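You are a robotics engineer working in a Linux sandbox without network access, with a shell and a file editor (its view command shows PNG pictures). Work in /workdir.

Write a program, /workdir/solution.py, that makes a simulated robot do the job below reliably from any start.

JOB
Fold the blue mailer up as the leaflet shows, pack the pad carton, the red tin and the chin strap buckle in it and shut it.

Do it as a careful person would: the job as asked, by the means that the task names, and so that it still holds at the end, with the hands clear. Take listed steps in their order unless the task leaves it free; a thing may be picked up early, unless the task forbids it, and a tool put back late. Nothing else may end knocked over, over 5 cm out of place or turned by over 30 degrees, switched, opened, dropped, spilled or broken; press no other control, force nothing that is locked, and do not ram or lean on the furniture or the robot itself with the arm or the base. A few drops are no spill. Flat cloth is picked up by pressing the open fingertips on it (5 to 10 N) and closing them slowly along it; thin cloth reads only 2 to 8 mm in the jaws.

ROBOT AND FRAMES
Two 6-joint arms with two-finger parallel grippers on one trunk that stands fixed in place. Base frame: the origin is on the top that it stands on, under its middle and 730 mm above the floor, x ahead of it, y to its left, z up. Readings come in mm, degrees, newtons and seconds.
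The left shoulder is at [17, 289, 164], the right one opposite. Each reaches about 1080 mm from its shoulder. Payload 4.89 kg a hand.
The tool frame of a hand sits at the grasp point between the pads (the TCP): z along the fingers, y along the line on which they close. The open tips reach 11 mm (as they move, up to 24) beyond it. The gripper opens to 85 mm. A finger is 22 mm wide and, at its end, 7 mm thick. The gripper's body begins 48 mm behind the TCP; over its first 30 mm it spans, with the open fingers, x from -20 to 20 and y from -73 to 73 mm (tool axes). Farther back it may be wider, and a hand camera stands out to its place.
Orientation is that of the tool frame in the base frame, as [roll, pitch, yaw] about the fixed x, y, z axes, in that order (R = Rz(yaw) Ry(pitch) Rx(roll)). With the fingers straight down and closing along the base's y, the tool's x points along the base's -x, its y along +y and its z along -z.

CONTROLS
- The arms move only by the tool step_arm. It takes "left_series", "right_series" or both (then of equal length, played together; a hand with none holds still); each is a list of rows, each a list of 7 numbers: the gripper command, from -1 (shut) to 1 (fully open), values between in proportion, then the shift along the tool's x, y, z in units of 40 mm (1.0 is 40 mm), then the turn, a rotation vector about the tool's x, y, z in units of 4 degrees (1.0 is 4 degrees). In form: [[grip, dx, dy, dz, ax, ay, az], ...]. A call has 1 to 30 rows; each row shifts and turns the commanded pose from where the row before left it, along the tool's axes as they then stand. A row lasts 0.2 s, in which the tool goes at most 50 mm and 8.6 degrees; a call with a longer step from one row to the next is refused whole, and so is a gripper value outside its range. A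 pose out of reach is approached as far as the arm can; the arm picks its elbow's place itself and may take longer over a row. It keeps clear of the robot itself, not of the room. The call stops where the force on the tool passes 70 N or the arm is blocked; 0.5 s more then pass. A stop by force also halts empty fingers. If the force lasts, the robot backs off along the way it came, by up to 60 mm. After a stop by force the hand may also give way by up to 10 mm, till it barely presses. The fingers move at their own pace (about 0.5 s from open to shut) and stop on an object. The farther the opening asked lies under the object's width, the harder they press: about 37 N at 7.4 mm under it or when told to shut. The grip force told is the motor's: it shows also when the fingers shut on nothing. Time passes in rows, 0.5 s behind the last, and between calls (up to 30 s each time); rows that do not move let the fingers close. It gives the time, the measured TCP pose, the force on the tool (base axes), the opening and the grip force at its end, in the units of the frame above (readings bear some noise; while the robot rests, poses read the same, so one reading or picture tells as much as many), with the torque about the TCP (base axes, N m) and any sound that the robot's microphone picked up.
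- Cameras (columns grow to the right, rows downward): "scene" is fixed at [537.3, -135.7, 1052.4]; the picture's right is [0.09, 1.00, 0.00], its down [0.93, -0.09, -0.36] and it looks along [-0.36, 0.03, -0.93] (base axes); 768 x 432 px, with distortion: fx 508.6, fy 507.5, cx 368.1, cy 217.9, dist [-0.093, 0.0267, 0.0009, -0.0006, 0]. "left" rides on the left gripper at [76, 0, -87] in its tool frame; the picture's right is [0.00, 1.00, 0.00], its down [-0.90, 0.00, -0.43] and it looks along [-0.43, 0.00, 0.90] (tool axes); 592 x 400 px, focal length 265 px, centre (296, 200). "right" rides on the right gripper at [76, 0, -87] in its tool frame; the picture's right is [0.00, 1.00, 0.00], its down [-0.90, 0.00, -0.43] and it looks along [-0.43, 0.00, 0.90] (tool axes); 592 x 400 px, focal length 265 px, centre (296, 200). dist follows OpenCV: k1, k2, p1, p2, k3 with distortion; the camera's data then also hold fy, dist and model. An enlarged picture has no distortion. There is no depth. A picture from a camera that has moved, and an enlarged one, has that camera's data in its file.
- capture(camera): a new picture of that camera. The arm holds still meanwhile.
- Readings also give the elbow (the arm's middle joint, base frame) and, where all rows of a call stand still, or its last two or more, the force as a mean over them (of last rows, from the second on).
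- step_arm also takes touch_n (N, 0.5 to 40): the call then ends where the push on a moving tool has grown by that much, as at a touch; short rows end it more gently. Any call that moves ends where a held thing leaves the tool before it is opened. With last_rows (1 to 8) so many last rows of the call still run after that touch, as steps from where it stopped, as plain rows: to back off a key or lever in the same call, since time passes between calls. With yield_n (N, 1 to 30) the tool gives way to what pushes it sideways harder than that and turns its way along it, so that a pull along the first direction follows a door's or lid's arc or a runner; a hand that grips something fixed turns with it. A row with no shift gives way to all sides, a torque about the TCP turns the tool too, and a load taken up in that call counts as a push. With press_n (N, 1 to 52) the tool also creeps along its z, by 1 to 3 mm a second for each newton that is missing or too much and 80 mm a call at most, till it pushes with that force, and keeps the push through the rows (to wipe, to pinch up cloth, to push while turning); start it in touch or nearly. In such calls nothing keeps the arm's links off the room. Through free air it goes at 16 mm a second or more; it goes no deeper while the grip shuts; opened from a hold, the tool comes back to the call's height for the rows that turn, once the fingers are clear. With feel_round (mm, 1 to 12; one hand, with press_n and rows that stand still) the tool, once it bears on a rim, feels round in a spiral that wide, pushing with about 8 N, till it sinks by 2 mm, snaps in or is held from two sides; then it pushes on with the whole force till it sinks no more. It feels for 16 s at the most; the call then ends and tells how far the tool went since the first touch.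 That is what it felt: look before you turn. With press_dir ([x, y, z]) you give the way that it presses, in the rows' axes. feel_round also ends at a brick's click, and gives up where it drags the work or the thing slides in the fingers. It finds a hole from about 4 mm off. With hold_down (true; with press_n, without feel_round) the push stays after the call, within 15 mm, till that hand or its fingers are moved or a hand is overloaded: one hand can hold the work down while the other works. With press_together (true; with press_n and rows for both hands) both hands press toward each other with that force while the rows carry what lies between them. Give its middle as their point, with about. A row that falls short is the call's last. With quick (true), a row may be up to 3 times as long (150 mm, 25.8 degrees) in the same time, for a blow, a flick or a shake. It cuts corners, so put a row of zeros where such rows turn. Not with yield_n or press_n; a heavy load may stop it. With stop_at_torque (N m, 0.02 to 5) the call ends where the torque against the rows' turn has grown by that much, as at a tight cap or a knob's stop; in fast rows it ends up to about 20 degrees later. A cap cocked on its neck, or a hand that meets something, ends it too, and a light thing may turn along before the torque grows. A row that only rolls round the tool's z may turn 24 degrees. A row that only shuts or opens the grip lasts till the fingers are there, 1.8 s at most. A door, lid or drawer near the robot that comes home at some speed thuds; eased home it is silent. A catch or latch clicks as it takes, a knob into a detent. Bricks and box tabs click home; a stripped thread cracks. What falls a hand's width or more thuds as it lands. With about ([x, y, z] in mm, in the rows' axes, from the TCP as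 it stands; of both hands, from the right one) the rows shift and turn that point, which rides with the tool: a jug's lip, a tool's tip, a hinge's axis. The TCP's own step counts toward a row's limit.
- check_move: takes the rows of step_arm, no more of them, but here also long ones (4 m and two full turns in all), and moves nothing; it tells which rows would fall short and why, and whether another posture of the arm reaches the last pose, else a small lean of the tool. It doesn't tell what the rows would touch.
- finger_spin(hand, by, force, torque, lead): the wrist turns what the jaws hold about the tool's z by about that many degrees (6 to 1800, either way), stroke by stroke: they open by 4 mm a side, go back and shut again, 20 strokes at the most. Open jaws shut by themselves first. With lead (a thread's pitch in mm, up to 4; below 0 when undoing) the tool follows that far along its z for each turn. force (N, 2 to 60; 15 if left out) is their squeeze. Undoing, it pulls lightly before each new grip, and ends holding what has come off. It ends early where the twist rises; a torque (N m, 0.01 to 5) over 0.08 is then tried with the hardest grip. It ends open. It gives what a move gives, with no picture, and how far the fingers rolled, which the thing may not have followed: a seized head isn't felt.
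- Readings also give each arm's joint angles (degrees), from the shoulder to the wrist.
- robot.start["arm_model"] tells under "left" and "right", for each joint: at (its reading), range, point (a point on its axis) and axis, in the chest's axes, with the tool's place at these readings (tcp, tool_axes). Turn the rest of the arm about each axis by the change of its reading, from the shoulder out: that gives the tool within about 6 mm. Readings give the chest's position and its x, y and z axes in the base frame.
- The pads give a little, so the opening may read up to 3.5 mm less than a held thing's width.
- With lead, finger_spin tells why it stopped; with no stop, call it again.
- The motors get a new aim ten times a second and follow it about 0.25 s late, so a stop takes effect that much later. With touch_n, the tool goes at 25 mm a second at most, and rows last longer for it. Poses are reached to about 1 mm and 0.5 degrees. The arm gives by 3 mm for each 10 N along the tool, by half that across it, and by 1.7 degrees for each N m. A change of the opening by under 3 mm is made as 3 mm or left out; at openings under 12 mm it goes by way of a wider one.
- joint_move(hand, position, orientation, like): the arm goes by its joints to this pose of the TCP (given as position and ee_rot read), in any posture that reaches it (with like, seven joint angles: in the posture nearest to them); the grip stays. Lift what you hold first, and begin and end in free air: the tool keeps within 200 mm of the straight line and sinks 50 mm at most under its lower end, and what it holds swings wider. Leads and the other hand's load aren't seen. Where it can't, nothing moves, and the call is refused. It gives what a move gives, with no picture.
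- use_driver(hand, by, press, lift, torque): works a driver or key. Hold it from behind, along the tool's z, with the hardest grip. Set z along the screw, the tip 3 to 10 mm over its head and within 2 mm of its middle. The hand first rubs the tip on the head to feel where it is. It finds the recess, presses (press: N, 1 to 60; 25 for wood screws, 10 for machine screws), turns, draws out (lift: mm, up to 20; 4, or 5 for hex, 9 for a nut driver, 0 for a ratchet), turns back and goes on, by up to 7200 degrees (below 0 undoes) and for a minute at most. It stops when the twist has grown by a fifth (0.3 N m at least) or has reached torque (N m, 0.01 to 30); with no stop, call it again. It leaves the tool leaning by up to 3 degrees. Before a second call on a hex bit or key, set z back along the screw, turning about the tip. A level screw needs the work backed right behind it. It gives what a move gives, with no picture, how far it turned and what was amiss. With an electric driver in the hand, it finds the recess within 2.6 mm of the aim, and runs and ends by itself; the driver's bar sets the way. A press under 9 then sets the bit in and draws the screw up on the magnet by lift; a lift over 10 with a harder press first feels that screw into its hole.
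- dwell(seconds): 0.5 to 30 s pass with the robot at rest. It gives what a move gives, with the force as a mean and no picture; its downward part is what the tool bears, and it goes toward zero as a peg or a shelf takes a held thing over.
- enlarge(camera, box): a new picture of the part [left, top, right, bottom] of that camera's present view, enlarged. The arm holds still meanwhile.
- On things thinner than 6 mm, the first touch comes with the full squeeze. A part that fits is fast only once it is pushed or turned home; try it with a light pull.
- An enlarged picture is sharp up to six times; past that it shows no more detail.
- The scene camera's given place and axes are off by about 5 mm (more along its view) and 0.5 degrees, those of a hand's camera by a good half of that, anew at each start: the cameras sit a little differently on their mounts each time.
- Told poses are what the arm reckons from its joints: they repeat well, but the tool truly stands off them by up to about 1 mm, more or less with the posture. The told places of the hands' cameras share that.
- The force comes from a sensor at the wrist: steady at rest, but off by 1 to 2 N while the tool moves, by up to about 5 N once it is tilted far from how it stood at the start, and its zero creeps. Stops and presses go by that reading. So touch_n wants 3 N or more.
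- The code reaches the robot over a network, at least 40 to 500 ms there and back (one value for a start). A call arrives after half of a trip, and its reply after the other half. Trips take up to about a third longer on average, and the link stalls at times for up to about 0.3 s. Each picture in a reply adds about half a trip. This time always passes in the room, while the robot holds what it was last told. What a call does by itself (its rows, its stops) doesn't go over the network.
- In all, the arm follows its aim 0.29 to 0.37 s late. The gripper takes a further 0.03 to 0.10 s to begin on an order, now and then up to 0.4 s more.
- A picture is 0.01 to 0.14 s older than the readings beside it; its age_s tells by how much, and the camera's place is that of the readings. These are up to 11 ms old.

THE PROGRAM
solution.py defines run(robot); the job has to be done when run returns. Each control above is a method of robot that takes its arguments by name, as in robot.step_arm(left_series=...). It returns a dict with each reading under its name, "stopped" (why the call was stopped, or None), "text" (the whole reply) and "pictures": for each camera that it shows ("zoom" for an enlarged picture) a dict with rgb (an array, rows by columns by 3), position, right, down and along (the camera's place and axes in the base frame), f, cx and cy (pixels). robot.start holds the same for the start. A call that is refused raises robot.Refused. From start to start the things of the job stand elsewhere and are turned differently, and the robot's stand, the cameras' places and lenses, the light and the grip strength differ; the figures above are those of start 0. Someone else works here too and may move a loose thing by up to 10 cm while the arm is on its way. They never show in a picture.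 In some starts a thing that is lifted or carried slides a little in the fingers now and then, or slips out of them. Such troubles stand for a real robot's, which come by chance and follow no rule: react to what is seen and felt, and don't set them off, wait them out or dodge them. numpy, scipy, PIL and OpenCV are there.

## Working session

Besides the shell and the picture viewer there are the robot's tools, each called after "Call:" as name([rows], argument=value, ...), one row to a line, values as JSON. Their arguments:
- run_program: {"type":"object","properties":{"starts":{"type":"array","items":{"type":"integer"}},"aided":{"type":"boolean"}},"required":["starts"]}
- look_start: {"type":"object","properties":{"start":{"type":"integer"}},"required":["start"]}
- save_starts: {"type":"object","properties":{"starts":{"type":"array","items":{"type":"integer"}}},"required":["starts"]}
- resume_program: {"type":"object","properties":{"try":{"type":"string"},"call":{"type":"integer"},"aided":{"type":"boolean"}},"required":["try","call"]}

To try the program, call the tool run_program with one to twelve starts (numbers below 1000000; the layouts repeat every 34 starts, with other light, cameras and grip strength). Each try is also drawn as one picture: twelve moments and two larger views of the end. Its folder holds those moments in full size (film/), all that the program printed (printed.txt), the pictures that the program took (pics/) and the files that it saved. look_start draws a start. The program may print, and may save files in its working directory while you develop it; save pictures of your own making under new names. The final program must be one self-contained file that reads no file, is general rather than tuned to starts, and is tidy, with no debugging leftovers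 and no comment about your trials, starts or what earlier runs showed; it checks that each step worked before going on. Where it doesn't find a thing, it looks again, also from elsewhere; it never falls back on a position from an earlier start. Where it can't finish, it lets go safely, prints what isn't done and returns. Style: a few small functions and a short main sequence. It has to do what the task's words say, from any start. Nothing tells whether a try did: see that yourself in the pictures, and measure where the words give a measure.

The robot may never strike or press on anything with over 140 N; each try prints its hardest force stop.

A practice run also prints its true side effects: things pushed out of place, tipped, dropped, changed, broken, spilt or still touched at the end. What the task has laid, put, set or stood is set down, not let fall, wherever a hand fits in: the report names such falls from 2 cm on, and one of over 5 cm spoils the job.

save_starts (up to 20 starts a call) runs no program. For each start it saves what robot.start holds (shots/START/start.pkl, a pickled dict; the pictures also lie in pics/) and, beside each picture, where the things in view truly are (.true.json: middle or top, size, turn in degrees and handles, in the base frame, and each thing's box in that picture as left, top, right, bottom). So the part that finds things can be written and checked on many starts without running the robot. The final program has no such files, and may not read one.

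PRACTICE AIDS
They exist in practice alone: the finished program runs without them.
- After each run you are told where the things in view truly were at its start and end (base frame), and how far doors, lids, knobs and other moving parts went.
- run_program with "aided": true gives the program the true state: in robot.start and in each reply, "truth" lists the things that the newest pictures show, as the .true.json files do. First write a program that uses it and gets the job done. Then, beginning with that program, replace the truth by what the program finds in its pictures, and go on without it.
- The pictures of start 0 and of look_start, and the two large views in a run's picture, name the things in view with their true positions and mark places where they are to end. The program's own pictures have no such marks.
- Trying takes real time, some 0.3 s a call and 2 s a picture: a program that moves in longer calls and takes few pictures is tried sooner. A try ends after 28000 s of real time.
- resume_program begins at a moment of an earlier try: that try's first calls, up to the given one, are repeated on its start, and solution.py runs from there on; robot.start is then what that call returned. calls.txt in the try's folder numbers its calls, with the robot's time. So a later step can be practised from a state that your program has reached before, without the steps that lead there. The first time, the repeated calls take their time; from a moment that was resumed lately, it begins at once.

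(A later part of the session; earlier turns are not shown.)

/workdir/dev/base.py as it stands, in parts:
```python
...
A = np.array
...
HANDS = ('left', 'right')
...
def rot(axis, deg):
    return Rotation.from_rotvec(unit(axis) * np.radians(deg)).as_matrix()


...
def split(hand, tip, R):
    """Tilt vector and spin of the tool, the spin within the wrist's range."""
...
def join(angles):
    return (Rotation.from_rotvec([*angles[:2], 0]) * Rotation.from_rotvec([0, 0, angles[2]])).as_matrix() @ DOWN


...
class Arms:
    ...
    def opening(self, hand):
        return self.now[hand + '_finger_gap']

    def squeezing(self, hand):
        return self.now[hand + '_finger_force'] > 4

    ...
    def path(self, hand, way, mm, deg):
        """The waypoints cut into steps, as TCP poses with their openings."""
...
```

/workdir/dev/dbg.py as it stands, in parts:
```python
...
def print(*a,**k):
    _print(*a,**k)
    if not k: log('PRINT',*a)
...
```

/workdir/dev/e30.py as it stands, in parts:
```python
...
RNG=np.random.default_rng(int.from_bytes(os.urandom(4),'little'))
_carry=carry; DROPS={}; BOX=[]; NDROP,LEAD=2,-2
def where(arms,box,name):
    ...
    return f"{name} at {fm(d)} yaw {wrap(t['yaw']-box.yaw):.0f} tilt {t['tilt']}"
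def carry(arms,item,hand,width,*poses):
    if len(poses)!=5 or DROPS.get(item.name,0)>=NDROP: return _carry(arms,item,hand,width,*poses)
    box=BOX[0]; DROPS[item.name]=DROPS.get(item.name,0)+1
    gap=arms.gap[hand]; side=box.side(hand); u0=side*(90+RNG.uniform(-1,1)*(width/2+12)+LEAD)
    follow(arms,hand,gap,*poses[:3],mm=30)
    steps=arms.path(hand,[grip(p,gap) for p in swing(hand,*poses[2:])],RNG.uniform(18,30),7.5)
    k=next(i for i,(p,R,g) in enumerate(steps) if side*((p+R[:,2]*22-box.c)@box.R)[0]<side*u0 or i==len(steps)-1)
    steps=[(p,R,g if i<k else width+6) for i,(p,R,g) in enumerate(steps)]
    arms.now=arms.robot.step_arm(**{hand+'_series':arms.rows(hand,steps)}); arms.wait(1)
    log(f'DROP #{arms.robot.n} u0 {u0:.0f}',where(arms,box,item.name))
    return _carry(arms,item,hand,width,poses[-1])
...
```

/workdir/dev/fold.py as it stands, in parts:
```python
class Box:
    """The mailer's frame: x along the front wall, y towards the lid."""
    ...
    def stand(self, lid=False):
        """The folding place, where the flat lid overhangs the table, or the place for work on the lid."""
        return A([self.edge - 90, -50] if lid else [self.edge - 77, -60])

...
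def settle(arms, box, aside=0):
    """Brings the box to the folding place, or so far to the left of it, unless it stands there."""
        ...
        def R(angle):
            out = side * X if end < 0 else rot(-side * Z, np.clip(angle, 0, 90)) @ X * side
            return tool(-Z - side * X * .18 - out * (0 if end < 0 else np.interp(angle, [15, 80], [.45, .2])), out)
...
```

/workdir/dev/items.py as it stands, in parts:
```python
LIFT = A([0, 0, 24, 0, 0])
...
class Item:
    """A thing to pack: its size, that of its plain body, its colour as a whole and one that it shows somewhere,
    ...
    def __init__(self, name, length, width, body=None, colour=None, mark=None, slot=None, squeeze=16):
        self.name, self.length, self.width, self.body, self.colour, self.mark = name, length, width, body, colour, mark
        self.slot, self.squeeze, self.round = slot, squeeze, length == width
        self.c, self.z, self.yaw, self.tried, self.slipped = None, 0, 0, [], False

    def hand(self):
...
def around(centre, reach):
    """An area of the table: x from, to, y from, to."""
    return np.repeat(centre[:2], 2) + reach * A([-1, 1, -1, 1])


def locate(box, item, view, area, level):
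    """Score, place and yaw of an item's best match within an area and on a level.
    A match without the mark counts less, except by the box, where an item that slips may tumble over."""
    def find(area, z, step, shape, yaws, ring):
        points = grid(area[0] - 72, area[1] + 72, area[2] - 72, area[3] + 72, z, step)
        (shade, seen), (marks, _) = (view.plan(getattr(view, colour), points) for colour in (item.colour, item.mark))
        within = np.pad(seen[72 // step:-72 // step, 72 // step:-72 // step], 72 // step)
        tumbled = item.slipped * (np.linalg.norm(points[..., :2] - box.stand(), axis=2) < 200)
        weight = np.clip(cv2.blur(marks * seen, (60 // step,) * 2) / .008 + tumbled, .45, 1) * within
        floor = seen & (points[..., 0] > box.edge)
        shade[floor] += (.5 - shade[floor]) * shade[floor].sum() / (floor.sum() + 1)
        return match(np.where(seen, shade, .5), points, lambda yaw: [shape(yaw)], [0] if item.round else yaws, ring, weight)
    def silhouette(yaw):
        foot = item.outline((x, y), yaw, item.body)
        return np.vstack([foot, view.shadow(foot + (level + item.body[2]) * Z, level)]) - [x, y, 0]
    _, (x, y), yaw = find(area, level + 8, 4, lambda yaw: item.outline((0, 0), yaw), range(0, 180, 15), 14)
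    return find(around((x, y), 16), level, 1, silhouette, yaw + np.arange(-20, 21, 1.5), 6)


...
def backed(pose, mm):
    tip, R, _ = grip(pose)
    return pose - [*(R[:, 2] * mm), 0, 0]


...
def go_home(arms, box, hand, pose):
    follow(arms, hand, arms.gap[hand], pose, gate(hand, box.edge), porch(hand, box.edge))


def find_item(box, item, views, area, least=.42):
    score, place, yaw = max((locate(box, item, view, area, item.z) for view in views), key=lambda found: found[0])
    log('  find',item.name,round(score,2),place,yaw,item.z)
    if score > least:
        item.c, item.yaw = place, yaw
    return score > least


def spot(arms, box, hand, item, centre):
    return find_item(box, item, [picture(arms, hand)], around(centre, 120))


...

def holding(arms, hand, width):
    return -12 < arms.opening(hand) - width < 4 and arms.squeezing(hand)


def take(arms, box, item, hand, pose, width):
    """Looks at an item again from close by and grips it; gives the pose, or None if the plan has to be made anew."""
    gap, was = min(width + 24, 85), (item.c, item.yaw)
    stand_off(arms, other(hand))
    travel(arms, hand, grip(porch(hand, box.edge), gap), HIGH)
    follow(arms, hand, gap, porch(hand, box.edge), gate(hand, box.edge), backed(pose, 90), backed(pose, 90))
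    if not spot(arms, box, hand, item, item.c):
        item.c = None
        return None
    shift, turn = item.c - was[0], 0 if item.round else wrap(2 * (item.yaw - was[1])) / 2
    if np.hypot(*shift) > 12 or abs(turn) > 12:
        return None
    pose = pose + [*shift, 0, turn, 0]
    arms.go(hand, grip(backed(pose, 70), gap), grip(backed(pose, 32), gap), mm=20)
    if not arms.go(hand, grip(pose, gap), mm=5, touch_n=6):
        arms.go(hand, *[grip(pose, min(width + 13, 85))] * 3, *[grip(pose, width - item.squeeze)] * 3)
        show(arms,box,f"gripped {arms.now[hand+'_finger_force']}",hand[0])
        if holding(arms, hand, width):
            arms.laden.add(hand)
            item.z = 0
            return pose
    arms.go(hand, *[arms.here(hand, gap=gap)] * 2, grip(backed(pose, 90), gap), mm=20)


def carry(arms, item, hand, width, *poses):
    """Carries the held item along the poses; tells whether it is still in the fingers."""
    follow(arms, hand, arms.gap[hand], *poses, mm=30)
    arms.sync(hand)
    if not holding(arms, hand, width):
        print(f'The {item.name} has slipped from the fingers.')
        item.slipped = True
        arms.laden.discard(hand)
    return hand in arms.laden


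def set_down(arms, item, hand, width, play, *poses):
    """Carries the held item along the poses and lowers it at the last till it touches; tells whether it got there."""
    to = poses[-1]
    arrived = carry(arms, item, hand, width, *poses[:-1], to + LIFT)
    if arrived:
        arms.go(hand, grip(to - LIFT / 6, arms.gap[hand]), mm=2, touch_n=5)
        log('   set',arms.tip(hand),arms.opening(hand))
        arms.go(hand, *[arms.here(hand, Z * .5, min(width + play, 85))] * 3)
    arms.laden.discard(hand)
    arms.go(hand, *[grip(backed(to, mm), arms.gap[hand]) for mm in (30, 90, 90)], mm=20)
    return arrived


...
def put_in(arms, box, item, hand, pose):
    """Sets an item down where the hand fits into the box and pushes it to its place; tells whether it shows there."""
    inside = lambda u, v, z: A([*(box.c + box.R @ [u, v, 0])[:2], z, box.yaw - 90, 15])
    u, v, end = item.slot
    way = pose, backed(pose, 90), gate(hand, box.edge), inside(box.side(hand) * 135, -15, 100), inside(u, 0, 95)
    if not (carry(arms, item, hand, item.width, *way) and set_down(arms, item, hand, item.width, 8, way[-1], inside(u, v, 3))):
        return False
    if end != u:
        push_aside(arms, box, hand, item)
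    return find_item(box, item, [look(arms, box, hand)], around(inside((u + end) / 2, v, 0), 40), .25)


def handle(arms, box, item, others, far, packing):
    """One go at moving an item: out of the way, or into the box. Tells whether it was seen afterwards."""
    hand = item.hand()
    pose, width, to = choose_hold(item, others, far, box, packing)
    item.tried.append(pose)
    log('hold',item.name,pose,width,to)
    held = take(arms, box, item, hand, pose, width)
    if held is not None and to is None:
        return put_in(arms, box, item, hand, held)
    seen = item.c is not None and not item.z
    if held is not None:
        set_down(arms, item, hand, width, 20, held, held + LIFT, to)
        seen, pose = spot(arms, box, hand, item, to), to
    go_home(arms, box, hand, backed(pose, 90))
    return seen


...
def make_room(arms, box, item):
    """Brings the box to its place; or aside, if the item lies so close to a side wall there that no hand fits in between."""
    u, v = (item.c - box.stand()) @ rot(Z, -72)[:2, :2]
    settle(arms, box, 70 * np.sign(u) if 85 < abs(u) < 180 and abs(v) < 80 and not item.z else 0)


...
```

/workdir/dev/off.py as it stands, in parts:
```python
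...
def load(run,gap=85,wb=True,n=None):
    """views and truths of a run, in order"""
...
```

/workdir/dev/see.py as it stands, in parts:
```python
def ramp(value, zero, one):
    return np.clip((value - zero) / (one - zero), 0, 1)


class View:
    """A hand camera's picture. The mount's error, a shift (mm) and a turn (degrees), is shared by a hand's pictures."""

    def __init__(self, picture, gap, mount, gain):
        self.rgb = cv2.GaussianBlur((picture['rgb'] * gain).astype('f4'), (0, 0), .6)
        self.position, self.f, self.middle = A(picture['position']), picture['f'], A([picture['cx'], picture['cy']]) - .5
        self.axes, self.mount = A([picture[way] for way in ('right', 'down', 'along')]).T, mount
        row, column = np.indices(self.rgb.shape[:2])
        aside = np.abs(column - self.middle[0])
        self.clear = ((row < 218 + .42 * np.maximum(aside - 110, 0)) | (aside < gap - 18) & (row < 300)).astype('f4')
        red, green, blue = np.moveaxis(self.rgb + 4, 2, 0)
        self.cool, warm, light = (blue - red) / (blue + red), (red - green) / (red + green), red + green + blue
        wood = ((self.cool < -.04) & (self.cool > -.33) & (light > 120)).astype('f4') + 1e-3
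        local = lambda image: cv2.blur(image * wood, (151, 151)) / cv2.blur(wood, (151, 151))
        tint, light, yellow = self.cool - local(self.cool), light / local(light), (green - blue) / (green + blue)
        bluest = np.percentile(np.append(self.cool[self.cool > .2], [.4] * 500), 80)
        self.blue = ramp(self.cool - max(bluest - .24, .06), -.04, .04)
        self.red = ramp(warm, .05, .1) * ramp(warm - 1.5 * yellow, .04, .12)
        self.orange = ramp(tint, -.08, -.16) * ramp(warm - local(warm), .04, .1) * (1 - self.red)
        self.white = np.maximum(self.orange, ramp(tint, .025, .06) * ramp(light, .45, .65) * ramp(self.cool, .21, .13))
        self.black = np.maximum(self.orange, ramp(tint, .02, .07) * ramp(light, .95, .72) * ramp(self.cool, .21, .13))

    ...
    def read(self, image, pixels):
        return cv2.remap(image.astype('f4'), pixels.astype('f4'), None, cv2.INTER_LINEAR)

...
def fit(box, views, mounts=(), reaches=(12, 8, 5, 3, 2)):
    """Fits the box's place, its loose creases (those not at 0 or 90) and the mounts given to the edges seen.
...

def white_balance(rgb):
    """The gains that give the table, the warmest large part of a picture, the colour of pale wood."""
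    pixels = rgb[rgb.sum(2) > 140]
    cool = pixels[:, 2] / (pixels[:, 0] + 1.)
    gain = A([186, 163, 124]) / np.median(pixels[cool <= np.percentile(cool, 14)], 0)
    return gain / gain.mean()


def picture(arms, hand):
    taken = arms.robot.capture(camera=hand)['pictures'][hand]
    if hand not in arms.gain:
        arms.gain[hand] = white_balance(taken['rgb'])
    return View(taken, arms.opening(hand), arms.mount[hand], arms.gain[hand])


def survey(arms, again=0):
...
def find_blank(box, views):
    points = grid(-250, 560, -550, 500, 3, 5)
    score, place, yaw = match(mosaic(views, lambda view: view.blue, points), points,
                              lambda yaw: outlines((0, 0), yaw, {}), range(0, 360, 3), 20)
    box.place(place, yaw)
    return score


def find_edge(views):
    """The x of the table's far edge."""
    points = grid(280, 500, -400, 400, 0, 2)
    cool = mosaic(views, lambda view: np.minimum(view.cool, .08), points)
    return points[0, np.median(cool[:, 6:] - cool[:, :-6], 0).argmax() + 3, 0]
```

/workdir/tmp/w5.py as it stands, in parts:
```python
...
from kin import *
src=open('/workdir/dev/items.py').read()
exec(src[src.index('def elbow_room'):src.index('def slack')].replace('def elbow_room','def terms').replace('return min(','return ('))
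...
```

```bash
cd /workdir && cp -r dev dev_bak13 && python3 - <<'E'
import re
def sub(f,a,b,n=1):
    s=open(f).read(); assert s.count(a)>=1,(f,a); open(f,'w').write(s.replace(a,b) if n==0 else s.replace(a,b,n))
f='dev/see.py'
sub(f,"""        self.rgb = cv2.GaussianBlur((picture['rgb'] * gain).astype('f4'), (0, 0), .6)
""","""        self.rgb = cv2.GaussianBlur(balanced(picture['rgb'].astype('f4'), gain), (0, 0), .6)
""")
sub(f,"""class View:""",'''def white_balance(rgb):
    """The gains that give the table, the warmest large part of a picture, the colour of pale wood."""
    pixels = rgb[rgb.sum(2) > 140]
    cool = pixels[:, 2] / (pixels[:, 0] + 1.)
    gain = A([186, 163, 124]) / np.median(pixels[cool <= np.percentile(cool, 14)], 0)
    return (gain / gain.mean()).astype('f4')


def balanced(rgb, gain):
    """A picture with these gains; a channel that is overexposed counts as much as the brightest."""
    even = rgb * gain
    return even + ramp(rgb, 246, 254) * (even.max(2, keepdims=True) - even)


class View:''')
s=open(f).read(); i=s.rindex('def white_balance'); j=s.index('def picture(arms'); open(f,'w').write(s[:i]+s[j:])
f='dev/items.py'
sub(f,"""        self.c, self.z, self.yaw, self.tried, self.slipped = None, 0, 0, [], False
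""","""        self.c, self.z, self.yaw, self.tried, self.seen, self.slipped = np.zeros(2), 0, 0, [], False, False
""")
sub(f,'''    A match without the mark counts less, except by the box, where an item that slips may tumble over."""''',
'''    A match without the mark counts less, except where an item that has slipped may lie tumbled over."""''')
sub(f,"""        tumbled = item.slipped * (np.linalg.norm(points[..., :2] - box.stand(), axis=2) < 200)
""","""        near = lambda place, reach: np.linalg.norm(points[..., :2] - place, axis=2) < reach
        tumbled = item.slipped * (near(box.stand(), 200) | near(item.c, 120))
""")
sub(f,"""    if score > least:
        item.c, item.yaw = place, yaw
    return score > least
""","""    item.seen = score > least
    if item.seen:
        item.c, item.yaw = place, yaw
    return item.seen
""")
sub(f,"""    if not spot(arms, box, hand, item, item.c):
        item.c = None
        return None
""","""    if not spot(arms, box, hand, item, item.c):
        return None
""")
sub(f,"""    seen = item.c is not None and not item.z
    if held is not None:
        set_down(arms, item, hand, width, 20, held, held + LIFT, to)
        seen, pose = spot(arms, box, hand, item, to), to
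    go_home(arms, box, hand, backed(pose, 90))
    return seen
""","""    if held is not None:
        set_down(arms, item, hand, 20, held, held + LIFT, to)
        spot(arms, box, hand, item, to)
    go_home(arms, box, hand, backed(pose if held is None else to, 90))
    return item.seen and not item.z
""")
sub(f,'''def holding(arms, hand, width):
    return -12 < arms.opening(hand) - width < 4 and arms.squeezing(hand)


''','')
sub(f,"        if holding(arms, hand, width):\n","        if arms.squeezing(hand) and -12 < arms.opening(hand) - width < 4:\n")
sub(f,"def carry(arms, item, hand, width, *poses):","def carry(arms, item, hand, *poses):")
sub(f,"    if not holding(arms, hand, width):\n","    if not arms.squeezing(hand):\n")
sub(f,"def set_down(arms, item, hand, width, play, *poses):","def set_down(arms, item, hand, play, *poses):")
sub(f,"carry(arms, item, hand, width, *poses[:-1]","carry(arms, item, hand, *poses[:-1]")
sub(f,"min(width + play, 85)","min(arms.opening(hand) + play, 85)")
sub(f,"carry(arms, item, hand, item.width, *way) and set_down(arms, item, hand, item.width, 8,","carry(arms, item, hand, *way) and set_down(arms, item, hand, 8,")
sub(f,"""    u, v = (item.c - box.stand()) @ rot(Z, -72)[:2, :2]
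    settle(arms, box, 70 * np.sign(u) if 85 < abs(u) < 180 and abs(v) < 80 and not item.z else 0)
""","""    (u, v), (out, _) = (A([item.c - box.stand(), item.c - box.c[:2]]) @ box.R[:2, :2])
    settle(arms, box, 70 * np.sign(u) if abs(out) > 85 and abs(u) < 180 and abs(v) < 80 and not item.z else 0)
""")
E
grep -n "holding\|item.c is\|\.c = None" dev/*.py | grep -v "^dev/e[0-9]"; grep -h "   set \|gripped" runs/097_start*/log.txt | grep -oE "g[0-9.]+ |\] [0-9.]+$" | tr -d 'g] ' | sort -n | awk '{printf "%d\n",$1}' | uniq -c | tr '\n' ';'; cat dev/fold.py
```

```text
dev/dry.py:79:        S.set_down=sd; S.holding=lambda *a:True
dev/dryw.py:79:        S.set_down=sd; S.holding=lambda *a:True
dev/see.py:210:    """A picture of the box from above. The other hand stands off unless it is holding the box."""
    115 2;      1 3;      1 21;     20 36;     12 37;      8 43;     25 44;     43 47;      2 48;      2 64;      1 65;      7 78;      7 79;

class Box:
    """The mailer's frame: x along the front wall, y towards the lid."""

    def __init__(self):
        self.angles, self.edge = {}, None
        self.place((0, 0), 0)

    def place(self, centre, yaw):
        self.c, self.yaw, self.R = A([centre[0], centre[1], 0.]), yaw, rot(Z, yaw)

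    def at(self, tip, R, gap=0):
        return self.c + self.R @ A(tip, float), self.R @ R, gap

    def stand(self, lid=False):
        """The folding place, where the flat lid overhangs the table, or the place for work on the lid."""
        return A([self.edge - 90, -50] if lid else [self.edge - 77, -60])

    def hand(self, side):
        return HANDS[int(side * self.R[1, 0] < 0)]

    def side(self, hand):
        return 1 if hand == self.hand(1) else -1


def wall(end, angle):
    """Foot, direction upwards and inner normal of the front (-1) or back (1) wall."""
    return A([0, end * 56.5, 1.5]), end * Y * cos(angle) + Z * sin(angle), Z * cos(angle) - end * Y * sin(angle)


def against(point, push, R):
    """The place of shut fingertips that push on a point of a panel."""
    return point - push * (np.abs(push @ R[:, :2]) @ [11, 7.5]), R


def above(point, height):
    return A([point[0][0], point[0][1], height]), *point[1:]


def drawn_back(point, mm):
    return point[0] - point[1][:, 2] * mm, *point[1:]


def leave(arms, hand, *shifts):
    """Takes a pressing hand off its work, into free air."""
    arms.go(hand, *[arms.here(hand, shift) for shift in shifts], mm=20)
    arms.sync(hand)
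    arms.pressed.discard(hand)


def let_go(arms, hand, gap=25, back=70):
    """Opens the fingers and draws back: by the way that the hand came, if it has taken the front wall."""
    arms.sync(hand)
    arms.pressed.discard(hand)
    arms.laden.discard(hand)
    shifts = [[0, 0, 0]] * 3 + arms.gripping.pop(hand, [[0, 0, -back]])
    arms.go(hand, *[arms.here(hand, arms.aim[hand][1] @ shift, gap) for shift in shifts], mm=20)


def release(arms, hand):
    if hand in arms.gripping:
        let_go(arms, hand)
    if hand in arms.pressed:
        leave(arms, hand, 30 * Z)


def risen(arms, hand):
    """The waypoint straight above a hand, clear of the lid, with the hand upright."""
    tip, R, gap = above(arms.here(hand), HIGH)
    return tip, join(split(hand, tip, R) * Z), gap


def rise(arms, hand):
    release(arms, hand)
    if arms.here(hand)[0][2] < HIGH - 5:
        arms.go(hand, risen(arms, hand))


def stand_off(arms, hand):
    place = A([460, 300, HIGH] if hand == 'left' else [430, -320, HIGH])
    if np.linalg.norm(arms.here(hand)[0] - place) > 5:
        rise(arms, hand)
        arms.go(hand, (place, DOWN, 0))


def withdraw(arms, box, hand, back):
    """Sets down what a hand carries, lets go and rises: sideways from under the lid, by the gate where it is tight."""
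    arms.sync(hand)
    if hand in arms.laden and arms.squeezing(hand):
        arms.go(hand, above(arms.here(hand), 3), mm=5, touch_n=5)
    tip, R, _ = arms.here(hand)
    if R[2, 2] > 0 and tip[2] < 80:
        arms.go(hand, arms.here(hand, box.R @ X * (260 - (tip - box.c) @ box.R @ X)))
    elif tip[2] < HIGH - 5:
        let_go(arms, hand, min(arms.opening(hand) + 15, 85), back)
        if box.edge and elbow_room(hand, risen(arms, hand), box.edge) < 0:
            go_home(arms, box, hand, pose_of(arms.here(hand)))
    rise(arms, hand)


def recover(arms, box):
    """After a mishap: draws both hands back, the one that holds the box down last; then one that the other hindered."""
    for hand in sorted(HANDS, key=lambda hand: hand in arms.pressed) * 2:
        for back in (70, 0):
            try:
                withdraw(arms, box, hand, back)
                stand_off(arms, hand)
                break
            except Failed as error:
                print(f'Drawing the {hand} hand back: {error}')


def attempt(arms, action, box, *arguments):
    """Gives what an action gives, or None, with the hands drawn back, if it is interrupted."""
    try:
        return action(arms, box, *arguments)
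    except Failed as error:
        print(f'Interrupted: {error}')
        recover(arms, box)


def persist(arms, action, *arguments):
    """Gives what an action gives, at the second go if the first is interrupted."""
    result = attempt(arms, lambda *given: [action(*given)], *arguments)
    return result[0] if result else action(arms, *arguments)


def travel(arms, hand, goal, height):
    """Up, across and down to 15 mm short of the goal, the rest slowly."""
    release(arms, hand)
    here = arms.here(hand)
    arms.go(hand, above(here, max(height, here[0][2])), above(goal, max(height, goal[0][2])), above(goal, goal[0][2] + 15))
    arms.sync(hand)
    arms.go(hand, goal, mm=6)


def hold(arms, hand, point, newtons, height=None):
    """Keeps the box down with shut fingertips on a point."""
    travel(arms, hand, point, height or max(100, arms.here(hand)[0][2]))
    arms.press(hand, -Z, newtons, *[arms.here(hand)] * 5, hold_down=True)


def front_grip(box, side, slant):
    """The place and axes of a grip on the front wall, slanting to one side but keeping off a folded wing."""
    foot, up, _ = wall(-1, np.clip(box.angles['front'], 86, 89))
    aside = 12 if ('wing', side) in box.angles else 28
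    return foot + side * aside * X + (34 if slant else 30) * up, tool(-up - side * X * slant, side * X)


def take_front(arms, box, side, slant=.45):
    hand, (tip, R) = box.hand(side), front_grip(box, side, slant)
    shifts = A([[0, -30, 48], [0, -5, 42], [0, 0, 0]] if ('wing', side) in box.angles else [-55 * R[:, 2], [0, 0, 0]])
    travel(arms, hand, box.at(tip + shifts[0], R, 38), max(100, arms.here(hand)[0][2]))
    arms.go(hand, *[box.at(tip + shift, R, 38) for shift in shifts[1:]], mm=20)
    arms.gripping[hand] = list(shifts[::-1] @ R)
    arms.go(hand, *[box.at(tip, R)] * 3)
    show(arms,box,'gripped',hand[0])
    if not 1.2 < arms.opening(hand) < 6:
        raise Failed('the front wall is not in the fingers')


def turn_box(arms, box, hand, place, yaw, slant=.45):
    """Takes the box by its front wall, slides it to a place and turns it there."""
    side, way = box.side(hand), []
    take_front(arms, box, side, slant)
    for angle in np.linspace(box.yaw, yaw, 2 + int(abs(yaw - box.yaw) / 15)):
        box.place(place, angle)
        way.append(box.at(*front_grip(box, side, slant)))
    arms.go(hand, *way, mm=22, deg=5.5)


def settle(arms, box, aside=0):
    """Brings the box to the folding place, or so far to the left of it, unless it stands there."""
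    place = box.stand() + [0, aside]
    for _ in range(4):
        if np.linalg.norm(box.c[:2] - place - [3, 0]) < 11 and abs(box.yaw + 72) < 3:
            return
        stand_off(arms, 'left')
        turn_box(arms, box, 'right', place, -72, 0)
        look(arms, box, 'right')
    raise Failed('the mailer is not at the folding place')


def pry(arms, box, hand, u):
    """Lifts the flat front wall by a fingertip pushed against its cut edge, whose height is felt on the card."""
    at, up = lambda v, z: box.at([u, v, z], tool(-Z, Y)), lambda angle: box.R @ wall(-1, angle)[1]
    travel(arms, hand, at(-100, 6.5), 100)
    arms.go(hand, at(-100, -.5), mm=.7, touch_n=4); show(arms,box,'card',hand[0])
    low = arms.tip(hand)[2] - 2.4
    arms.go(hand, at(-100, 8), at(-138, 8), mm=15)
    arms.go(hand, at(-138, low), at(-138, low), at(-134, low), mm=4); show(arms,box,'low',hand[0])
    arms.press(hand, box.R @ Y, 14, *[arms.here(hand)] * 7); show(arms,box,'edge',hand[0])
    for a in range(0, 75, 15):
        arms.press(hand, -up(a + 5), 14, *[arms.here(hand, 62.5 * (up(b) - up(a))) for b in range(a + 3, a + 16, 3)])
        show(arms,box,'pry',hand[0])
        if np.linalg.norm(arms.tip(hand) - at(-56.5, 1.5)[0]) < 52:
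            raise Failed('the front wall has slipped off the finger')
    box.angles = {'front': 45}
    leave(arms, hand, box.R @ [0, -20, 8], box.R @ [0, -55, -5])


def sweep(box, hinge, flat, up, reach, R):
    """The fingertips' waypoint on a panel's outer face, by its angle and a distance from it."""
    def at(angle, off=0):
        out, push = flat * cos(angle) + up * sin(angle), up * cos(angle) - flat * sin(angle)
        return box.at(*against(hinge + reach * out - (1.5 + off) * push, push, R(angle)))
    return at


def overfold(arms, hand, at, first, top, last, seconds=5):
    """Folds a panel well past its place, so that it springs back to it."""
    arms.go(hand, *[at(a) for a in np.linspace(first, top, int((top - first) / 8))], mm=15)
    arms.wait(seconds)
    arms.go(hand, *[at(a) for a in np.linspace(top, last, int((top - last) / 10))], mm=15)


def raise_front(arms, box, side):
    hand = box.hand(side)
    def pin(u, v, tilt):
        points = [box.at([-side * u, v, 8], lean(ahead * Y - side * X, tilt, -side * X)) for ahead in (.35, -.2, -.8)]
        return roomiest(other(hand), box, points, 15)
    stand_off(arms, hand)
    hold(arms, other(hand), pin(35, 15, 18), 48, 150)
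    look(arms, box, hand)
    if 'front' not in box.angles:
        pry(arms, box, hand, side * 27)
    hold(arms, other(hand), pin(65, 38, 15), 35, 30)
    R = tool(-wall(-1, 55)[1], Y)
    arms.go(hand, *[box.at([side * 40, -135, z], R) for z in (arms.here(hand)[0][2], 20)])
    overfold(arms, hand, sweep(box, A([side * 40, -56.5, 1.5]), -Y, Z, 48, lambda angle: R), 40, 155, 65)
    arms.go(hand, box.at([side * 40, -115, 60], R))


def raise_back(arms, box, side):
    """Reaches under the lid where it overhangs the table and swings the back wall up."""
    settle(arms, box)
    hand = box.hand(side)
    def at(angle, u, off=0):
        foot, up, inward = wall(1, angle)
        R = tool(-wall(1, min(angle - 47, 50))[1] - .55 * X, X)
        return box.at(*against(foot + u * X + np.interp(angle, [0, 50], [62, 45]) * up - (1.5 + off) * inward, inward, R))
    on_floor, on_flap = box.at([-50, -22, 8], lean(-X, 15, -X)), box.at([-190, 0, 8], lean(1.5 * Y - X, 20, -X))
    travel(arms, hand, box.at([220, 120, 130], tool(-Z, X)), HIGH)
    hold(arms, other(hand), on_flap if 'back' in box.angles else on_floor, 35)
    arms.go(hand, box.at([260, 170, -20], tool(-wall(1, -10)[1] - .55 * X, X)), at(0, 200, 45), at(0, 40, 45), at(0, 40, 15))
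    arms.go(hand, *[at(a, 40 - a / 2.5) for a in range(0, 91, 15)], mm=10)
    box.angles = {**box.angles, 'back': 55}
    arms.wait(2)
    arms.go(hand, *[at(a, 5) for a in (70, 50, 30)], at(30, -40), mm=12); state(arms,box,hand,'B')
    hold(arms, other(hand), on_flap, 45)
    overfold(arms, hand, lambda a: at(a, -40), 45, 162, 65, 16)
    arms.go(hand, at(65, -40, 40), at(90, 220, 70))


def fold_ears(arms, box, side):
    settle(arms, box)
    hand = box.hand(side)
    stand_off(arms, hand)
    hold(arms, other(hand), box.at([-side * 45, -8, 8], lean(-side * X, 15, -side * X)), 46)
    look(arms, box, hand)
    for end, room in ((-1, 26), (1, 22)):
        foot, up, inward = wall(end, 85)
        def R(angle):
            out = side * X if end < 0 else rot(-side * Z, np.clip(angle, 0, 90)) @ X * side
            return tool(-Z - side * X * .18 - out * (0 if end < 0 else np.interp(angle, [15, 80], [.45, .2])), out)
        at = sweep(box, foot + side * 90 * X + 36 * up, side * X, inward, 38, R)
        travel(arms, hand, drawn_back(at(-15, room), 60), 100)
        arms.go(hand, at(-15, room))
        overfold(arms, hand, at, -15, 152, 70)
        arms.go(hand, drawn_back(at(70), 60))


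def tilt_side(arms, box, side):
    """Tips the box over by its front wall, so that the table creases an outer side wall."""
    hand, hinge, (point, R) = box.hand(-side), A([side * 93.3, 0, 1.5]), front_grip(box, -side, .45)
    def at(angle):
        turn = rot(Y, side * angle)
        return box.at(hinge + turn @ (point - hinge) + [-side * angle, 0, min(angle / 3, 3)], turn @ R)
    arms.go(hand, *[at(a) for a in np.linspace(5, 62, 12)], mm=15, deg=5)
    arms.wait(3)
    arms.go(hand, *[at(a) for a in (55, 45, 35, 25, 15)], mm=15, deg=5)
    arms.go(hand, *[at(a) for a in (9, 5, 2, 0)], mm=15, deg=5, touch_n=20); show(arms,box,'tilted back',hand[0])
    box.angles = {**box.angles, ('outer', side): 29}


def nudge_back(arms, box, side):
    """Pushes the back wall upright by a wing, so that the side wall passes its ear."""
    hand = box.hand(side)
    at = sweep(box, A([side * 128, 56.5, 1.5]), Y, Z, 128, lambda angle: tool(-Z, side * X))
    travel(arms, hand, at(90, 69), 230)
    arms.go(hand, at(90), at(90), mm=12); state(arms,box,hand,'B','lid','rW')
    arms.go(hand, at(90, 30), above(at(90, 30), 230))


def raise_side(arms, box, side):
    """Stands the side flap up and creases it along the top of the wall."""
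    hand = box.hand(side)
    def at(u, z, tilt=14):
        R = lean(side * X, tilt, -side * X)
        return box.at(A([side * u, 0, z]) - R[:, 0] * 11, R)
    travel(arms, hand, at(228, 35, 8), 130)
    arms.go(hand, *[at(*p) for p in ((203, 45), (182, 77), (155, 98), (123, 111), (96, 112), (97, 82), (78, 79), (62, 75), (55, 69))], mm=12)
    arms.go(hand, at(100, 100, 8), at(180, 100, 0))


def roll_side(arms, box, side):
    """Rolls the inner wall over the ears with one finger while the other backs the outer wall."""
    hand = box.hand(side)
    def at(u, z, tilt=0, gap=45):
        R = lean(side * X, tilt, -Y)
        return box.at(A([side * u, 0, z]) - R[:, 1] * np.sign(R[0, 1]) * side * gap / 2, R, gap)
    arms.go(hand, at(230, 80))
    arms.go(hand, at(192, 72, 12), at(150, 58, 22), at(125, 55, 22), at(97, 55, 22), mm=12)
    arms.go(hand, at(96, 52), at(96, 28), mm=4, deg=3)
    arms.go(hand, *[at(95.5, z, 0, gap) for z, gap in ((28, 35), (19, 30), (12, 25), (14, 17), (16, 10)) for _ in range(2)])
    for z in (16, 20, 24):
        arms.go(hand, at(95.5, z, 0, 0)); show(arms,box,'pinched',hand[0])
        if arms.opening(hand) < 12:
            break
    arms.press(hand, -Z, 42, *[arms.here(hand)] * 8); show(arms,box,'rolled',hand[0])
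    let_go(arms, hand)
    arms.go(hand, above(arms.here(hand), 90))


def press_ridge(arms, box, side, v, newtons):
    hand, at = box.hand(side), lambda z: box.at([side * 89, v, z], tool(-Z, -Y))
    arms.go(hand, at(90), at(90))
    arms.go(hand, at(72), mm=6)
    arms.press(hand, -Z, newtons, *[arms.here(hand)] * 10); show(arms,box,'ridge',hand[0])
    leave(arms, hand, 30 * Z)


def fold_side(arms, box, side):
    """Rolls a side wall in and presses on it till both of its tabs have clicked."""
    settle(arms, box)
    hand, clicks, flat = box.hand(side), arms.clicks, ('outer', side) not in box.angles
    stand_off(arms, hand)
    take_front(arms, box, -side)
    if flat:
        tilt_side(arms, box, side)
    arms.press(other(hand), -Z, 15, *[arms.here(other(hand))] * 5, hold_down=True)
    view = look(arms, box, hand)
    log('  outer seen',box.seen['outer',side],stands(box, view, ('outer', side)))
    if flat and not (box.seen['outer', side] > 22 and stands(box, view, ('outer', side))):
        del box.angles['outer', side]
        raise Failed('the side wall has not creased')
    if box.angles['back'] < 85:
        nudge_back(arms, box, side)
        look(arms, box, hand)
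    raise_side(arms, box, side)
    box.angles = {**box.angles, **parts(ROLL, side, 48)}
    roll_side(arms, box, side)
    for v, newtons in ((0, 18), (-22, 28), (15, 28)):
        press_ridge(arms, box, side, v, newtons)
        if arms.clicks >= clicks + 2:
            break
```

```bash
cd /workdir && sed -i 's/def carry(arms,item,hand,width,\*poses):/def carry(arms,item,hand,*poses):\n    width=item.width/; s/_carry(arms,item,hand,width,/_carry(arms,item,hand,/g; s/NDROP,LEAD=2,-2/NDROP,LEAD=1,-2/' dev/e30.py && cat > tmp/wb2.py <<'E'
import sys; sys.path[:0]=['/workdir/dev']
from off import *
import off,pickle
cv2.setNumThreads(1)
seen=pickle.load(open('/workdir/tmp/seen.pkl','rb'))
def truth(n):
    T={}
    for f in glob.glob(f'/workdir/shots/{n%34}/pics/*.true.json'):
        for t in json.load(open(f))['things']: T[t['name']]=t
    return T
items=[Item('pad carton', 80, 48, (80, 48, 17), 'white', 'orange'),Item('red tin', 44, 44, (44, 44, 17), 'red', 'red'),Item('chin strap buckle', 67, 37, (62, 30, 13), 'black', 'orange')]
new=off.balanced
def clipped(n):
    fs=[f for f in sorted(glob.glob(seen[n][0]+'/pics/*.png')) if '000_' not in f][:8]
    return np.mean([(cv2.imread(f).max(2)>250).mean() for f in fs])
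order=sorted(seen,key=lambda n:-clipped(n))[:44]
for n in order[int(sys.argv[1])::2]:
    T=truth(n); out=f'{n:4d} {clipped(n):.2f}'
    for b in (lambda r,g:r*g,new):
        off.balanced=b
        V,M=load(os.path.basename(seen[n][0]),n=8); box=Box(); find_blank(box,V); ag=fit(box,V,list(M.values())); e=box.edge=find_edge(V)
        out+=f' | {ag.mean():.2f} {e:.0f}'
        for it in items:
            F=sorted([locate(box,it,v,(-30,e,-530,530),0) for v in V],key=lambda f:-f[0]); c=A(T[it.name]['centre'][:2]) if it.name in T else F[0][1]
            good=max([f[0] for f in F if np.linalg.norm(f[1]-c)<15],default=0); bad=max([f[0] for f in F if np.linalg.norm(f[1]-c)>=15],default=0)
            out+=f'  {good:.2f}/{bad:.2f}'
    print(out,np.round(V[0].gain,2),np.round(V[7].gain,2),flush=True)
E
time (for k in 0 1; do python3 tmp/wb2.py $k > tmp/wb2_$k.txt & done; wait); cat tmp/wb2_?.txt | sort -k2 -r
```

```text
  15 0.08 | 0.71 402  0.72/0.21  0.81/0.05  0.68/0.21 | 0.72 398  0.72/0.21  0.81/0.05  0.68/0.21 [0.92 1.02 1.06] [0.99 0.99 1.02]
   1 0.07 | 0.76 348  0.60/0.29  0.82/0.04  0.70/0.25 | 0.76 350  0.72/0.30  0.82/0.04  0.70/0.25 [1.02 1.01 0.97] [1.27 0.95 0.79]
 484 0.06 | 0.72 398  0.75/0.35  0.81/0.05  0.65/0.32 | 0.72 398  0.75/0.35  0.81/0.05  0.65/0.32 [0.96 1.01 1.04] [1.04 0.99 0.97]
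   2 0.06 | 0.70 402  0.76/0.22  0.78/0.05  0.55/0.29 | 0.70 402  0.76/0.22  0.78/0.05  0.55/0.29 [0.99 1.01 1.  ] [1.05 0.97 0.98]
 426 0.05 | 0.69 352  0.77/0.29  0.79/0.05  0.60/0.18 | 0.69 352  0.77/0.29  0.79/0.05  0.60/0.18 [0.96 1.02 1.02] [1.03 0.99 0.98]
 410 0.05 | 0.68 398  0.74/0.22  0.79/0.06  0.67/0.20 | 0.68 398  0.74/0.22  0.79/0.06  0.67/0.20 [0.97 1.01 1.02] [1.02 0.99 0.99]
 427 0.04 | 0.72 398  0.78/0.22  0.82/0.05  0.67/0.23 | 0.72 398  0.78/0.22  0.82/0.05  0.67/0.23 [0.99 1.02 0.99] [0.99 1.   1.01]
 414 0.04 | 0.71 352  0.77/0.23  0.80/0.05  0.60/0.24 | 0.71 352  0.77/0.23  0.80/0.05  0.60/0.24 [1.   1.01 0.99] [1.01 1.01 0.97]
 452 0.04 | 0.70 400  0.74/0.44  0.80/0.06  0.68/0.23 | 0.70 400  0.76/0.44  0.80/0.06  0.68/0.23 [0.99 1.01 1.  ] [1.13 0.98 0.89]
 209 0.04 | 0.69 348  0.77/0.36  0.74/0.05  0.62/0.23 | 0.69 348  0.77/0.35  0.74/0.05  0.62/0.23 [0.96 1.   1.04] [0.97 0.99 1.03]
 432 0.03 | 0.77 400  0.77/0.22  0.82/0.05  0.71/0.15 | 0.77 400  0.77/0.22  0.82/0.05  0.71/0.15 [1.01 1.   0.99] [0.99 0.97 1.04]
 467 0.03 | 0.74 400  0.75/0.29  0.77/0.06  0.67/0.27 | 0.74 398  0.75/0.29  0.77/0.06  0.67/0.27 [0.98 1.01 1.01] [1.02 0.99 0.99]
 303 0.03 | 0.74 400  0.70/0.44  0.84/0.05  0.71/0.16 | 0.74 400  0.70/0.44  0.84/0.05  0.71/0.16 [1. 1. 1.] [1.03 0.99 0.98]
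 221 0.03 | 0.72 398  0.78/0.21  0.83/0.07  0.65/0.28 | 0.73 398  0.78/0.21  0.83/0.07  0.65/0.28 [1.   1.01 0.99] [0.92 1.01 1.07]
 242 0.03 | 0.72 398  0.75/0.38  0.78/0.05  0.63/0.28 | 0.72 398  0.75/0.38  0.78/0.05  0.63/0.28 [0.97 0.98 1.05] [0.97 0.98 1.05]
 463 0.03 | 0.72 350  0.82/0.22  0.82/0.05  0.69/0.19 | 0.72 350  0.82/0.22  0.82/0.05  0.69/0.19 [1.05 0.99 0.95] [1.03 0.99 0.98]
  13 0.03 | 0.71 398  0.67/0.22  0.82/0.05  0.69/0.19 | 0.71 398  0.67/0.22  0.82/0.05  0.69/0.19 [1.03 1.   0.97] [1.09 0.98 0.93]
   5 0.03 | 0.68 350  0.79/0.38  0.75/0.05  0.61/0.24 | 0.69 350  0.79/0.38  0.75/0.05  0.61/0.24 [0.96 1.   1.04] [0.98 0.99 1.02]
 466 0.02 | 0.79 400  0.73/0.22  0.79/0.05  0.71/0.15 | 0.79 400  0.73/0.22  0.79/0.05  0.71/0.15 [1.   1.01 0.98] [1.04 0.99 0.96]
  33 0.02 | 0.76 400  0.73/0.22  0.83/0.05  0.60/0.21 | 0.76 400  0.73/0.22  0.83/0.05  0.60/0.21 [0.98 1.   1.02] [1.03 0.98 0.99]
 476 0.02 | 0.74 348  0.73/0.40  0.82/0.05  0.64/0.23 | 0.74 348  0.73/0.40  0.82/0.05  0.64/0.23 [0.99 1.01 1.  ] [1.01 1.   1.  ]
 308 0.02 | 0.73 398  0.77/0.22  0.82/0.06  0.63/0.37 | 0.73 398  0.77/0.22  0.82/0.06  0.63/0.37 [0.99 1.01 1.  ] [1.03 1.   0.98]
 439 0.02 | 0.73 398  0.71/0.38  0.83/0.05  0.71/0.15 | 0.73 398  0.71/0.37  0.83/0.05  0.71/0.15 [0.98 1.   1.02] [1.02 1.   0.98]
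 479 0.02 | 0.73 356  0.78/0.30  0.80/0.04  0.59/0.24 | 0.73 356  0.79/0.30  0.80/0.04  0.59/0.24 [0.98 1.01 1.  ] [1.05 0.99 0.96]
 455 0.02 | 0.72 398  0.79/0.22  0.82/0.05  0.69/0.19 | 0.72 398  0.78/0.22  0.82/0.05  0.69/0.19 [0.96 1.   1.03] [0.96 1.   1.04]
 310 0.02 | 0.72 398  0.75/0.40  0.77/0.04  0.66/0.29 | 0.72 398  0.75/0.40  0.77/0.04  0.66/0.29 [1.01 1.01 0.99] [0.99 1.01 1.01]
 276 0.02 | 0.72 398  0.75/0.39  0.80/0.04  0.63/0.23 | 0.72 398  0.75/0.39  0.80/0.04  0.63/0.23 [0.98 1.02 1.  ] [0.98 1.01 1.01]
 110 0.02 | 0.72 398  0.75/0.35  0.82/0.04  0.71/0.32 | 0.72 398  0.75/0.35  0.82/0.04  0.71/0.32 [1.08 0.98 0.94] [1.01 1.   1.  ]
  18 0.02 | 0.72 352  0.75/0.28  0.74/0.06  0.62/0.23 | 0.72 352  0.75/0.28  0.74/0.06  0.62/0.23 [1.   1.02 0.97] [1.04 1.   0.95]
 294 0.02 | 0.72 350  0.73/0.22  0.84/0.04  0.73/0.20 | 0.72 350  0.73/0.22  0.84/0.04  0.73/0.20 [1.08 0.99 0.93] [1.   1.   0.99]
 435 0.02 | 0.71 398  0.75/0.26  0.80/0.03  0.69/0.21 | 0.71 398  0.75/0.26  0.80/0.03  0.69/0.21 [1.01 1.01 0.98] [1.04 0.99 0.97]
 261 0.02 | 0.71 398  0.74/0.22  0.81/0.05  0.71/0.22 | 0.71 398  0.74/0.22  0.81/0.05  0.71/0.22 [1.   1.01 1.  ] [1.08 0.98 0.94]
 428 0.02 | 0.71 352  0.77/0.22  0.83/0.05  0.66/0.23 | 0.71 352  0.77/0.22  0.83/0.05  0.66/0.23 [1.01 1.   0.99] [1.09 0.98 0.93]
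  74 0.02 | 0.71 350  0.73/0.23  0.80/0.05  0.69/0.28 | 0.71 350  0.73/0.23  0.80/0.05  0.69/0.28 [0.98 1.03 0.99] [1.04 1.01 0.94]
  10 0.02 | 0.70 400  0.79/0.37  0.79/0.06  0.63/0.22 | 0.70 400  0.79/0.37  0.79/0.06  0.63/0.22 [0.97 1.   1.03] [1.02 0.97 1.01]
 232 0.02 | 0.70 400  0.78/0.30  0.77/0.05  0.66/0.26 | 0.70 398  0.78/0.30  0.77/0.05  0.66/0.26 [0.98 1.01 1.01] [1.01 1.   1.  ]
 424 0.02 | 0.70 400  0.68/0.21  0.80/0.05  0.73/0.21 | 0.70 400  0.68/0.21  0.80/0.05  0.73/0.21 [0.97 1.01 1.02] [1.02 0.99 0.99]
 423 0.02 | 0.70 400  0.66/0.22  0.83/0.05  0.72/0.22 | 0.70 400  0.65/0.22  0.83/0.05  0.72/0.22 [1.05 1.   0.95] [1.06 0.99 0.94]
 121 0.02 | 0.70 398  0.78/0.22  0.81/0.05  0.67/0.27 | 0.70 398  0.77/0.22  0.81/0.05  0.67/0.27 [0.95 1.   1.05] [0.96 0.99 1.05]
 488 0.02 | 0.70 354  0.76/0.21  0.79/0.05  0.60/0.21 | 0.70 354  0.76/0.21  0.79/0.05  0.60/0.21 [0.94 1.01 1.04] [1.05 0.99 0.96]
 456 0.02 | 0.69 398  0.74/0.35  0.80/0.05  0.70/0.31 | 0.69 398  0.74/0.35  0.80/0.05  0.70/0.31 [1.05 1.   0.95] [1.04 1.   0.96]
 478 0.02 | 0.68 398  0.73/0.22  0.82/0.05  0.69/0.34 | 0.68 398  0.73/0.22  0.82/0.05  0.69/0.31 [1.01 1.01 0.98] [1.11 0.97 0.91]
 447 0.02 | 0.65 350  0.73/0.34  0.76/0.06  0.65/0.20 | 0.65 350  0.73/0.34  0.76/0.06  0.65/0.20 [1.05 1.02 0.93] [1.05 1.   0.95]
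 235 0.01 | 0.76 398  0.69/0.42  0.82/0.05  0.70/0.15 | 0.76 398  0.69/0.41  0.82/0.05  0.70/0.15 [0.97 1.02 1.02] [0.99 1.01 1.01]
real	5m10.112s
user	10m7.672s
sys	0m1.308s
```

```bash
cd /workdir && cat > tmp/syn.py <<'E'
import sys; sys.path[:0]=['/workdir/dev']
from off import *
cv2.setNumThreads(1)
items=[Item('pad carton', 80, 48, (80, 48, 17), 'white', 'orange'),Item('red tin', 44, 44, (44, 44, 17), 'red', 'red'),Item('chin strap buckle', 67, 37, (62, 30, 13), 'black', 'orange')]
run=sys.argv[1]; R=f'/workdir/runs/{run}'
caps=[int(c[0]) for c in (l.split() for l in open(R+'/calls.txt')) if c[3]=='capture']
js=sorted([f for f in glob.glob(R+'/pics/*.png') if '000_' not in f],key=lambda f:int(os.path.basename(f).split('_')[0]))
TT={json.loads(l)[0]:{t['name']:t for t in json.loads(l)[1]} for l in open(R+'/truth.txt')}
rng=np.random.default_rng(0)
for name,cast,blur,noise in [('plain',(1,1,1),0,0),('warm',(1.25,1.02,.78),0,0),('cyan',(.8,1.05,1.25),0,0),('green',(.92,1.15,.92),0,0),('mag',(1.08,.88,1.08),0,0),('bright',(1.2,1.2,1.2),0,0),('dark',(.65,.65,.65),0,3),('blur',(1,1,1),1.3,4)]:
    M={h:np.zeros(6) for h in HANDS}; G={}
    def view(f,gap=85):
        p=json.load(open(f[:-4]+'.json')); im=cv2.imread(f)[:,:,::-1]*A(cast,float); h='left' if 'left' in f else 'right'
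        if blur: im=cv2.GaussianBlur(im,(0,0),blur)
        p['rgb']=np.clip(im+rng.normal(0,noise+1e-9,im.shape),0,255).astype('u1'); G.setdefault(h,white_balance(p['rgb'])); return View(p,gap,M[h],G[h])
    V=[view(f) for f in js[:8]]; box=Box(); find_blank(box,V); ag=fit(box,V,list(M.values())); e=box.edge=find_edge(V); T={}
    for c in caps[:8]: T.update(TT.get(c,{}))
    out=f'{name:7s} {ag.mean():.2f} err {np.linalg.norm(box.c[:2]-T["blue mailer"]["centre"][:2]):.1f} e{e:.0f}'
    for it in items:
        F=[locate(box,it,v,(-30,e,-530,530),0) for v in V]; c=A(T[it.name]['centre'][:2])
        out+=f'  {max([f[0] for f in F if np.linalg.norm(f[1]-c)<15],default=0):.2f}/{max([f[0] for f in F if np.linalg.norm(f[1]-c)>=15],default=0):.2f}'
    out+=' | close'
    for it in items:
        S=[]
        for f,c in zip(js,caps):
            t=TT.get(c,{}).get(it.name); p=A(json.load(open(f[:-4]+'.json'))['position'])
            if t and 'scene' not in f and t['centre'][2]<10 and t['tilt']<5 and p[2]<200 and np.linalg.norm(p[:2]-t['centre'][:2])<135 and len(S)<3:
                s,pl,y=locate(box,it,view(f,min(it.width+24,85)),around(A(t['centre']),120),0); S.append((s,np.linalg.norm(pl-t['centre'][:2])))
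        out+='  '+' '.join(f'{s:.2f}:{d:.0f}' for s,d in S)+';'
    print(out,flush=True)
E
(python3 tmp/syn.py 097_start8 > tmp/s0.txt & python3 tmp/syn.py 097_start4 > tmp/s1.txt; wait); cat tmp/s0.txt; echo; cat tmp/s1.txt
```

```text
plain   0.72 err 0.7 e398  0.74/0.33  0.81/0.05  0.71/0.33 | close  0.77:2 0.77:2 0.76:2;  0.79:0;  0.63:1 0.06:29 0.03:118;
warm    0.73 err 0.7 e398  0.76/0.32  0.80/0.05  0.68/0.31 | close  0.77:2 0.77:2 0.77:2;  0.77:0;  0.62:1 0.06:29 0.03:118;
cyan    0.73 err 0.7 e396  0.77/0.35  0.83/0.05  0.71/0.32 | close  0.78:2 0.78:2 0.77:2;  0.80:0;  0.63:1 0.06:29 0.03:120;
green   0.72 err 0.7 e398  0.74/0.33  0.80/0.05  0.71/0.32 | close  0.77:2 0.76:2 0.75:2;  0.78:0;  0.63:1 0.06:29 0.03:118;
mag     0.73 err 0.7 e398  0.76/0.33  0.80/0.05  0.71/0.32 | close  0.78:2 0.77:2 0.76:2;  0.78:0;  0.63:1 0.06:29 0.03:118;
bright  0.73 err 0.7 e398  0.78/0.34  0.80/0.05  0.70/0.31 | close  0.78:2 0.78:2 0.77:2;  0.79:0;  0.63:1 0.06:29 0.03:118;
dark    0.72 err 0.7 e396  0.74/0.33  0.81/0.04  0.71/0.32 | close  0.77:2 0.76:2 0.75:2;  0.79:0;  0.64:1 0.06:29 0.03:118;
blur    0.66 err 0.7 e398  0.69/0.30  0.82/0.05  0.70/0.29 | close  0.73:2 0.72:2 0.72:2;  0.82:0;  0.63:1 0.06:29 0.03:118;

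plain   0.72 err 0.9 e398  0.70/0.42  0.79/0.05  0.66/0.23 | close  0.80:2 0.79:1;  0.80:0;  0.72:2;
warm    0.71 err 0.9 e398  0.70/0.42  0.75/0.05  0.66/0.23 | close  0.80:2 0.79:1;  0.78:1;  0.70:1;
cyan    0.71 err 0.9 e398  0.69/0.42  0.81/0.05  0.66/0.23 | close  0.80:2 0.79:1;  0.80:0;  0.72:2;
green   0.71 err 0.9 e398  0.70/0.42  0.76/0.05  0.66/0.23 | close  0.80:2 0.79:1;  0.77:1;  0.72:2;
mag     0.71 err 0.9 e398  0.70/0.42  0.77/0.05  0.66/0.22 | close  0.80:2 0.79:1;  0.79:0;  0.72:2;
bright  0.72 err 0.9 e398  0.70/0.42  0.76/0.05  0.65/0.23 | close  0.80:2 0.79:1;  0.78:1;  0.70:2;
dark    0.72 err 0.9 e398  0.66/0.49  0.80/0.04  0.67/0.22 | close  0.78:2 0.76:1;  0.80:0;  0.71:2;
blur    0.67 err 1.1 e398  0.62/0.52  0.83/0.04  0.67/0.23 | close  0.75:2 0.72:1;  0.83:1;  0.73:2;
```

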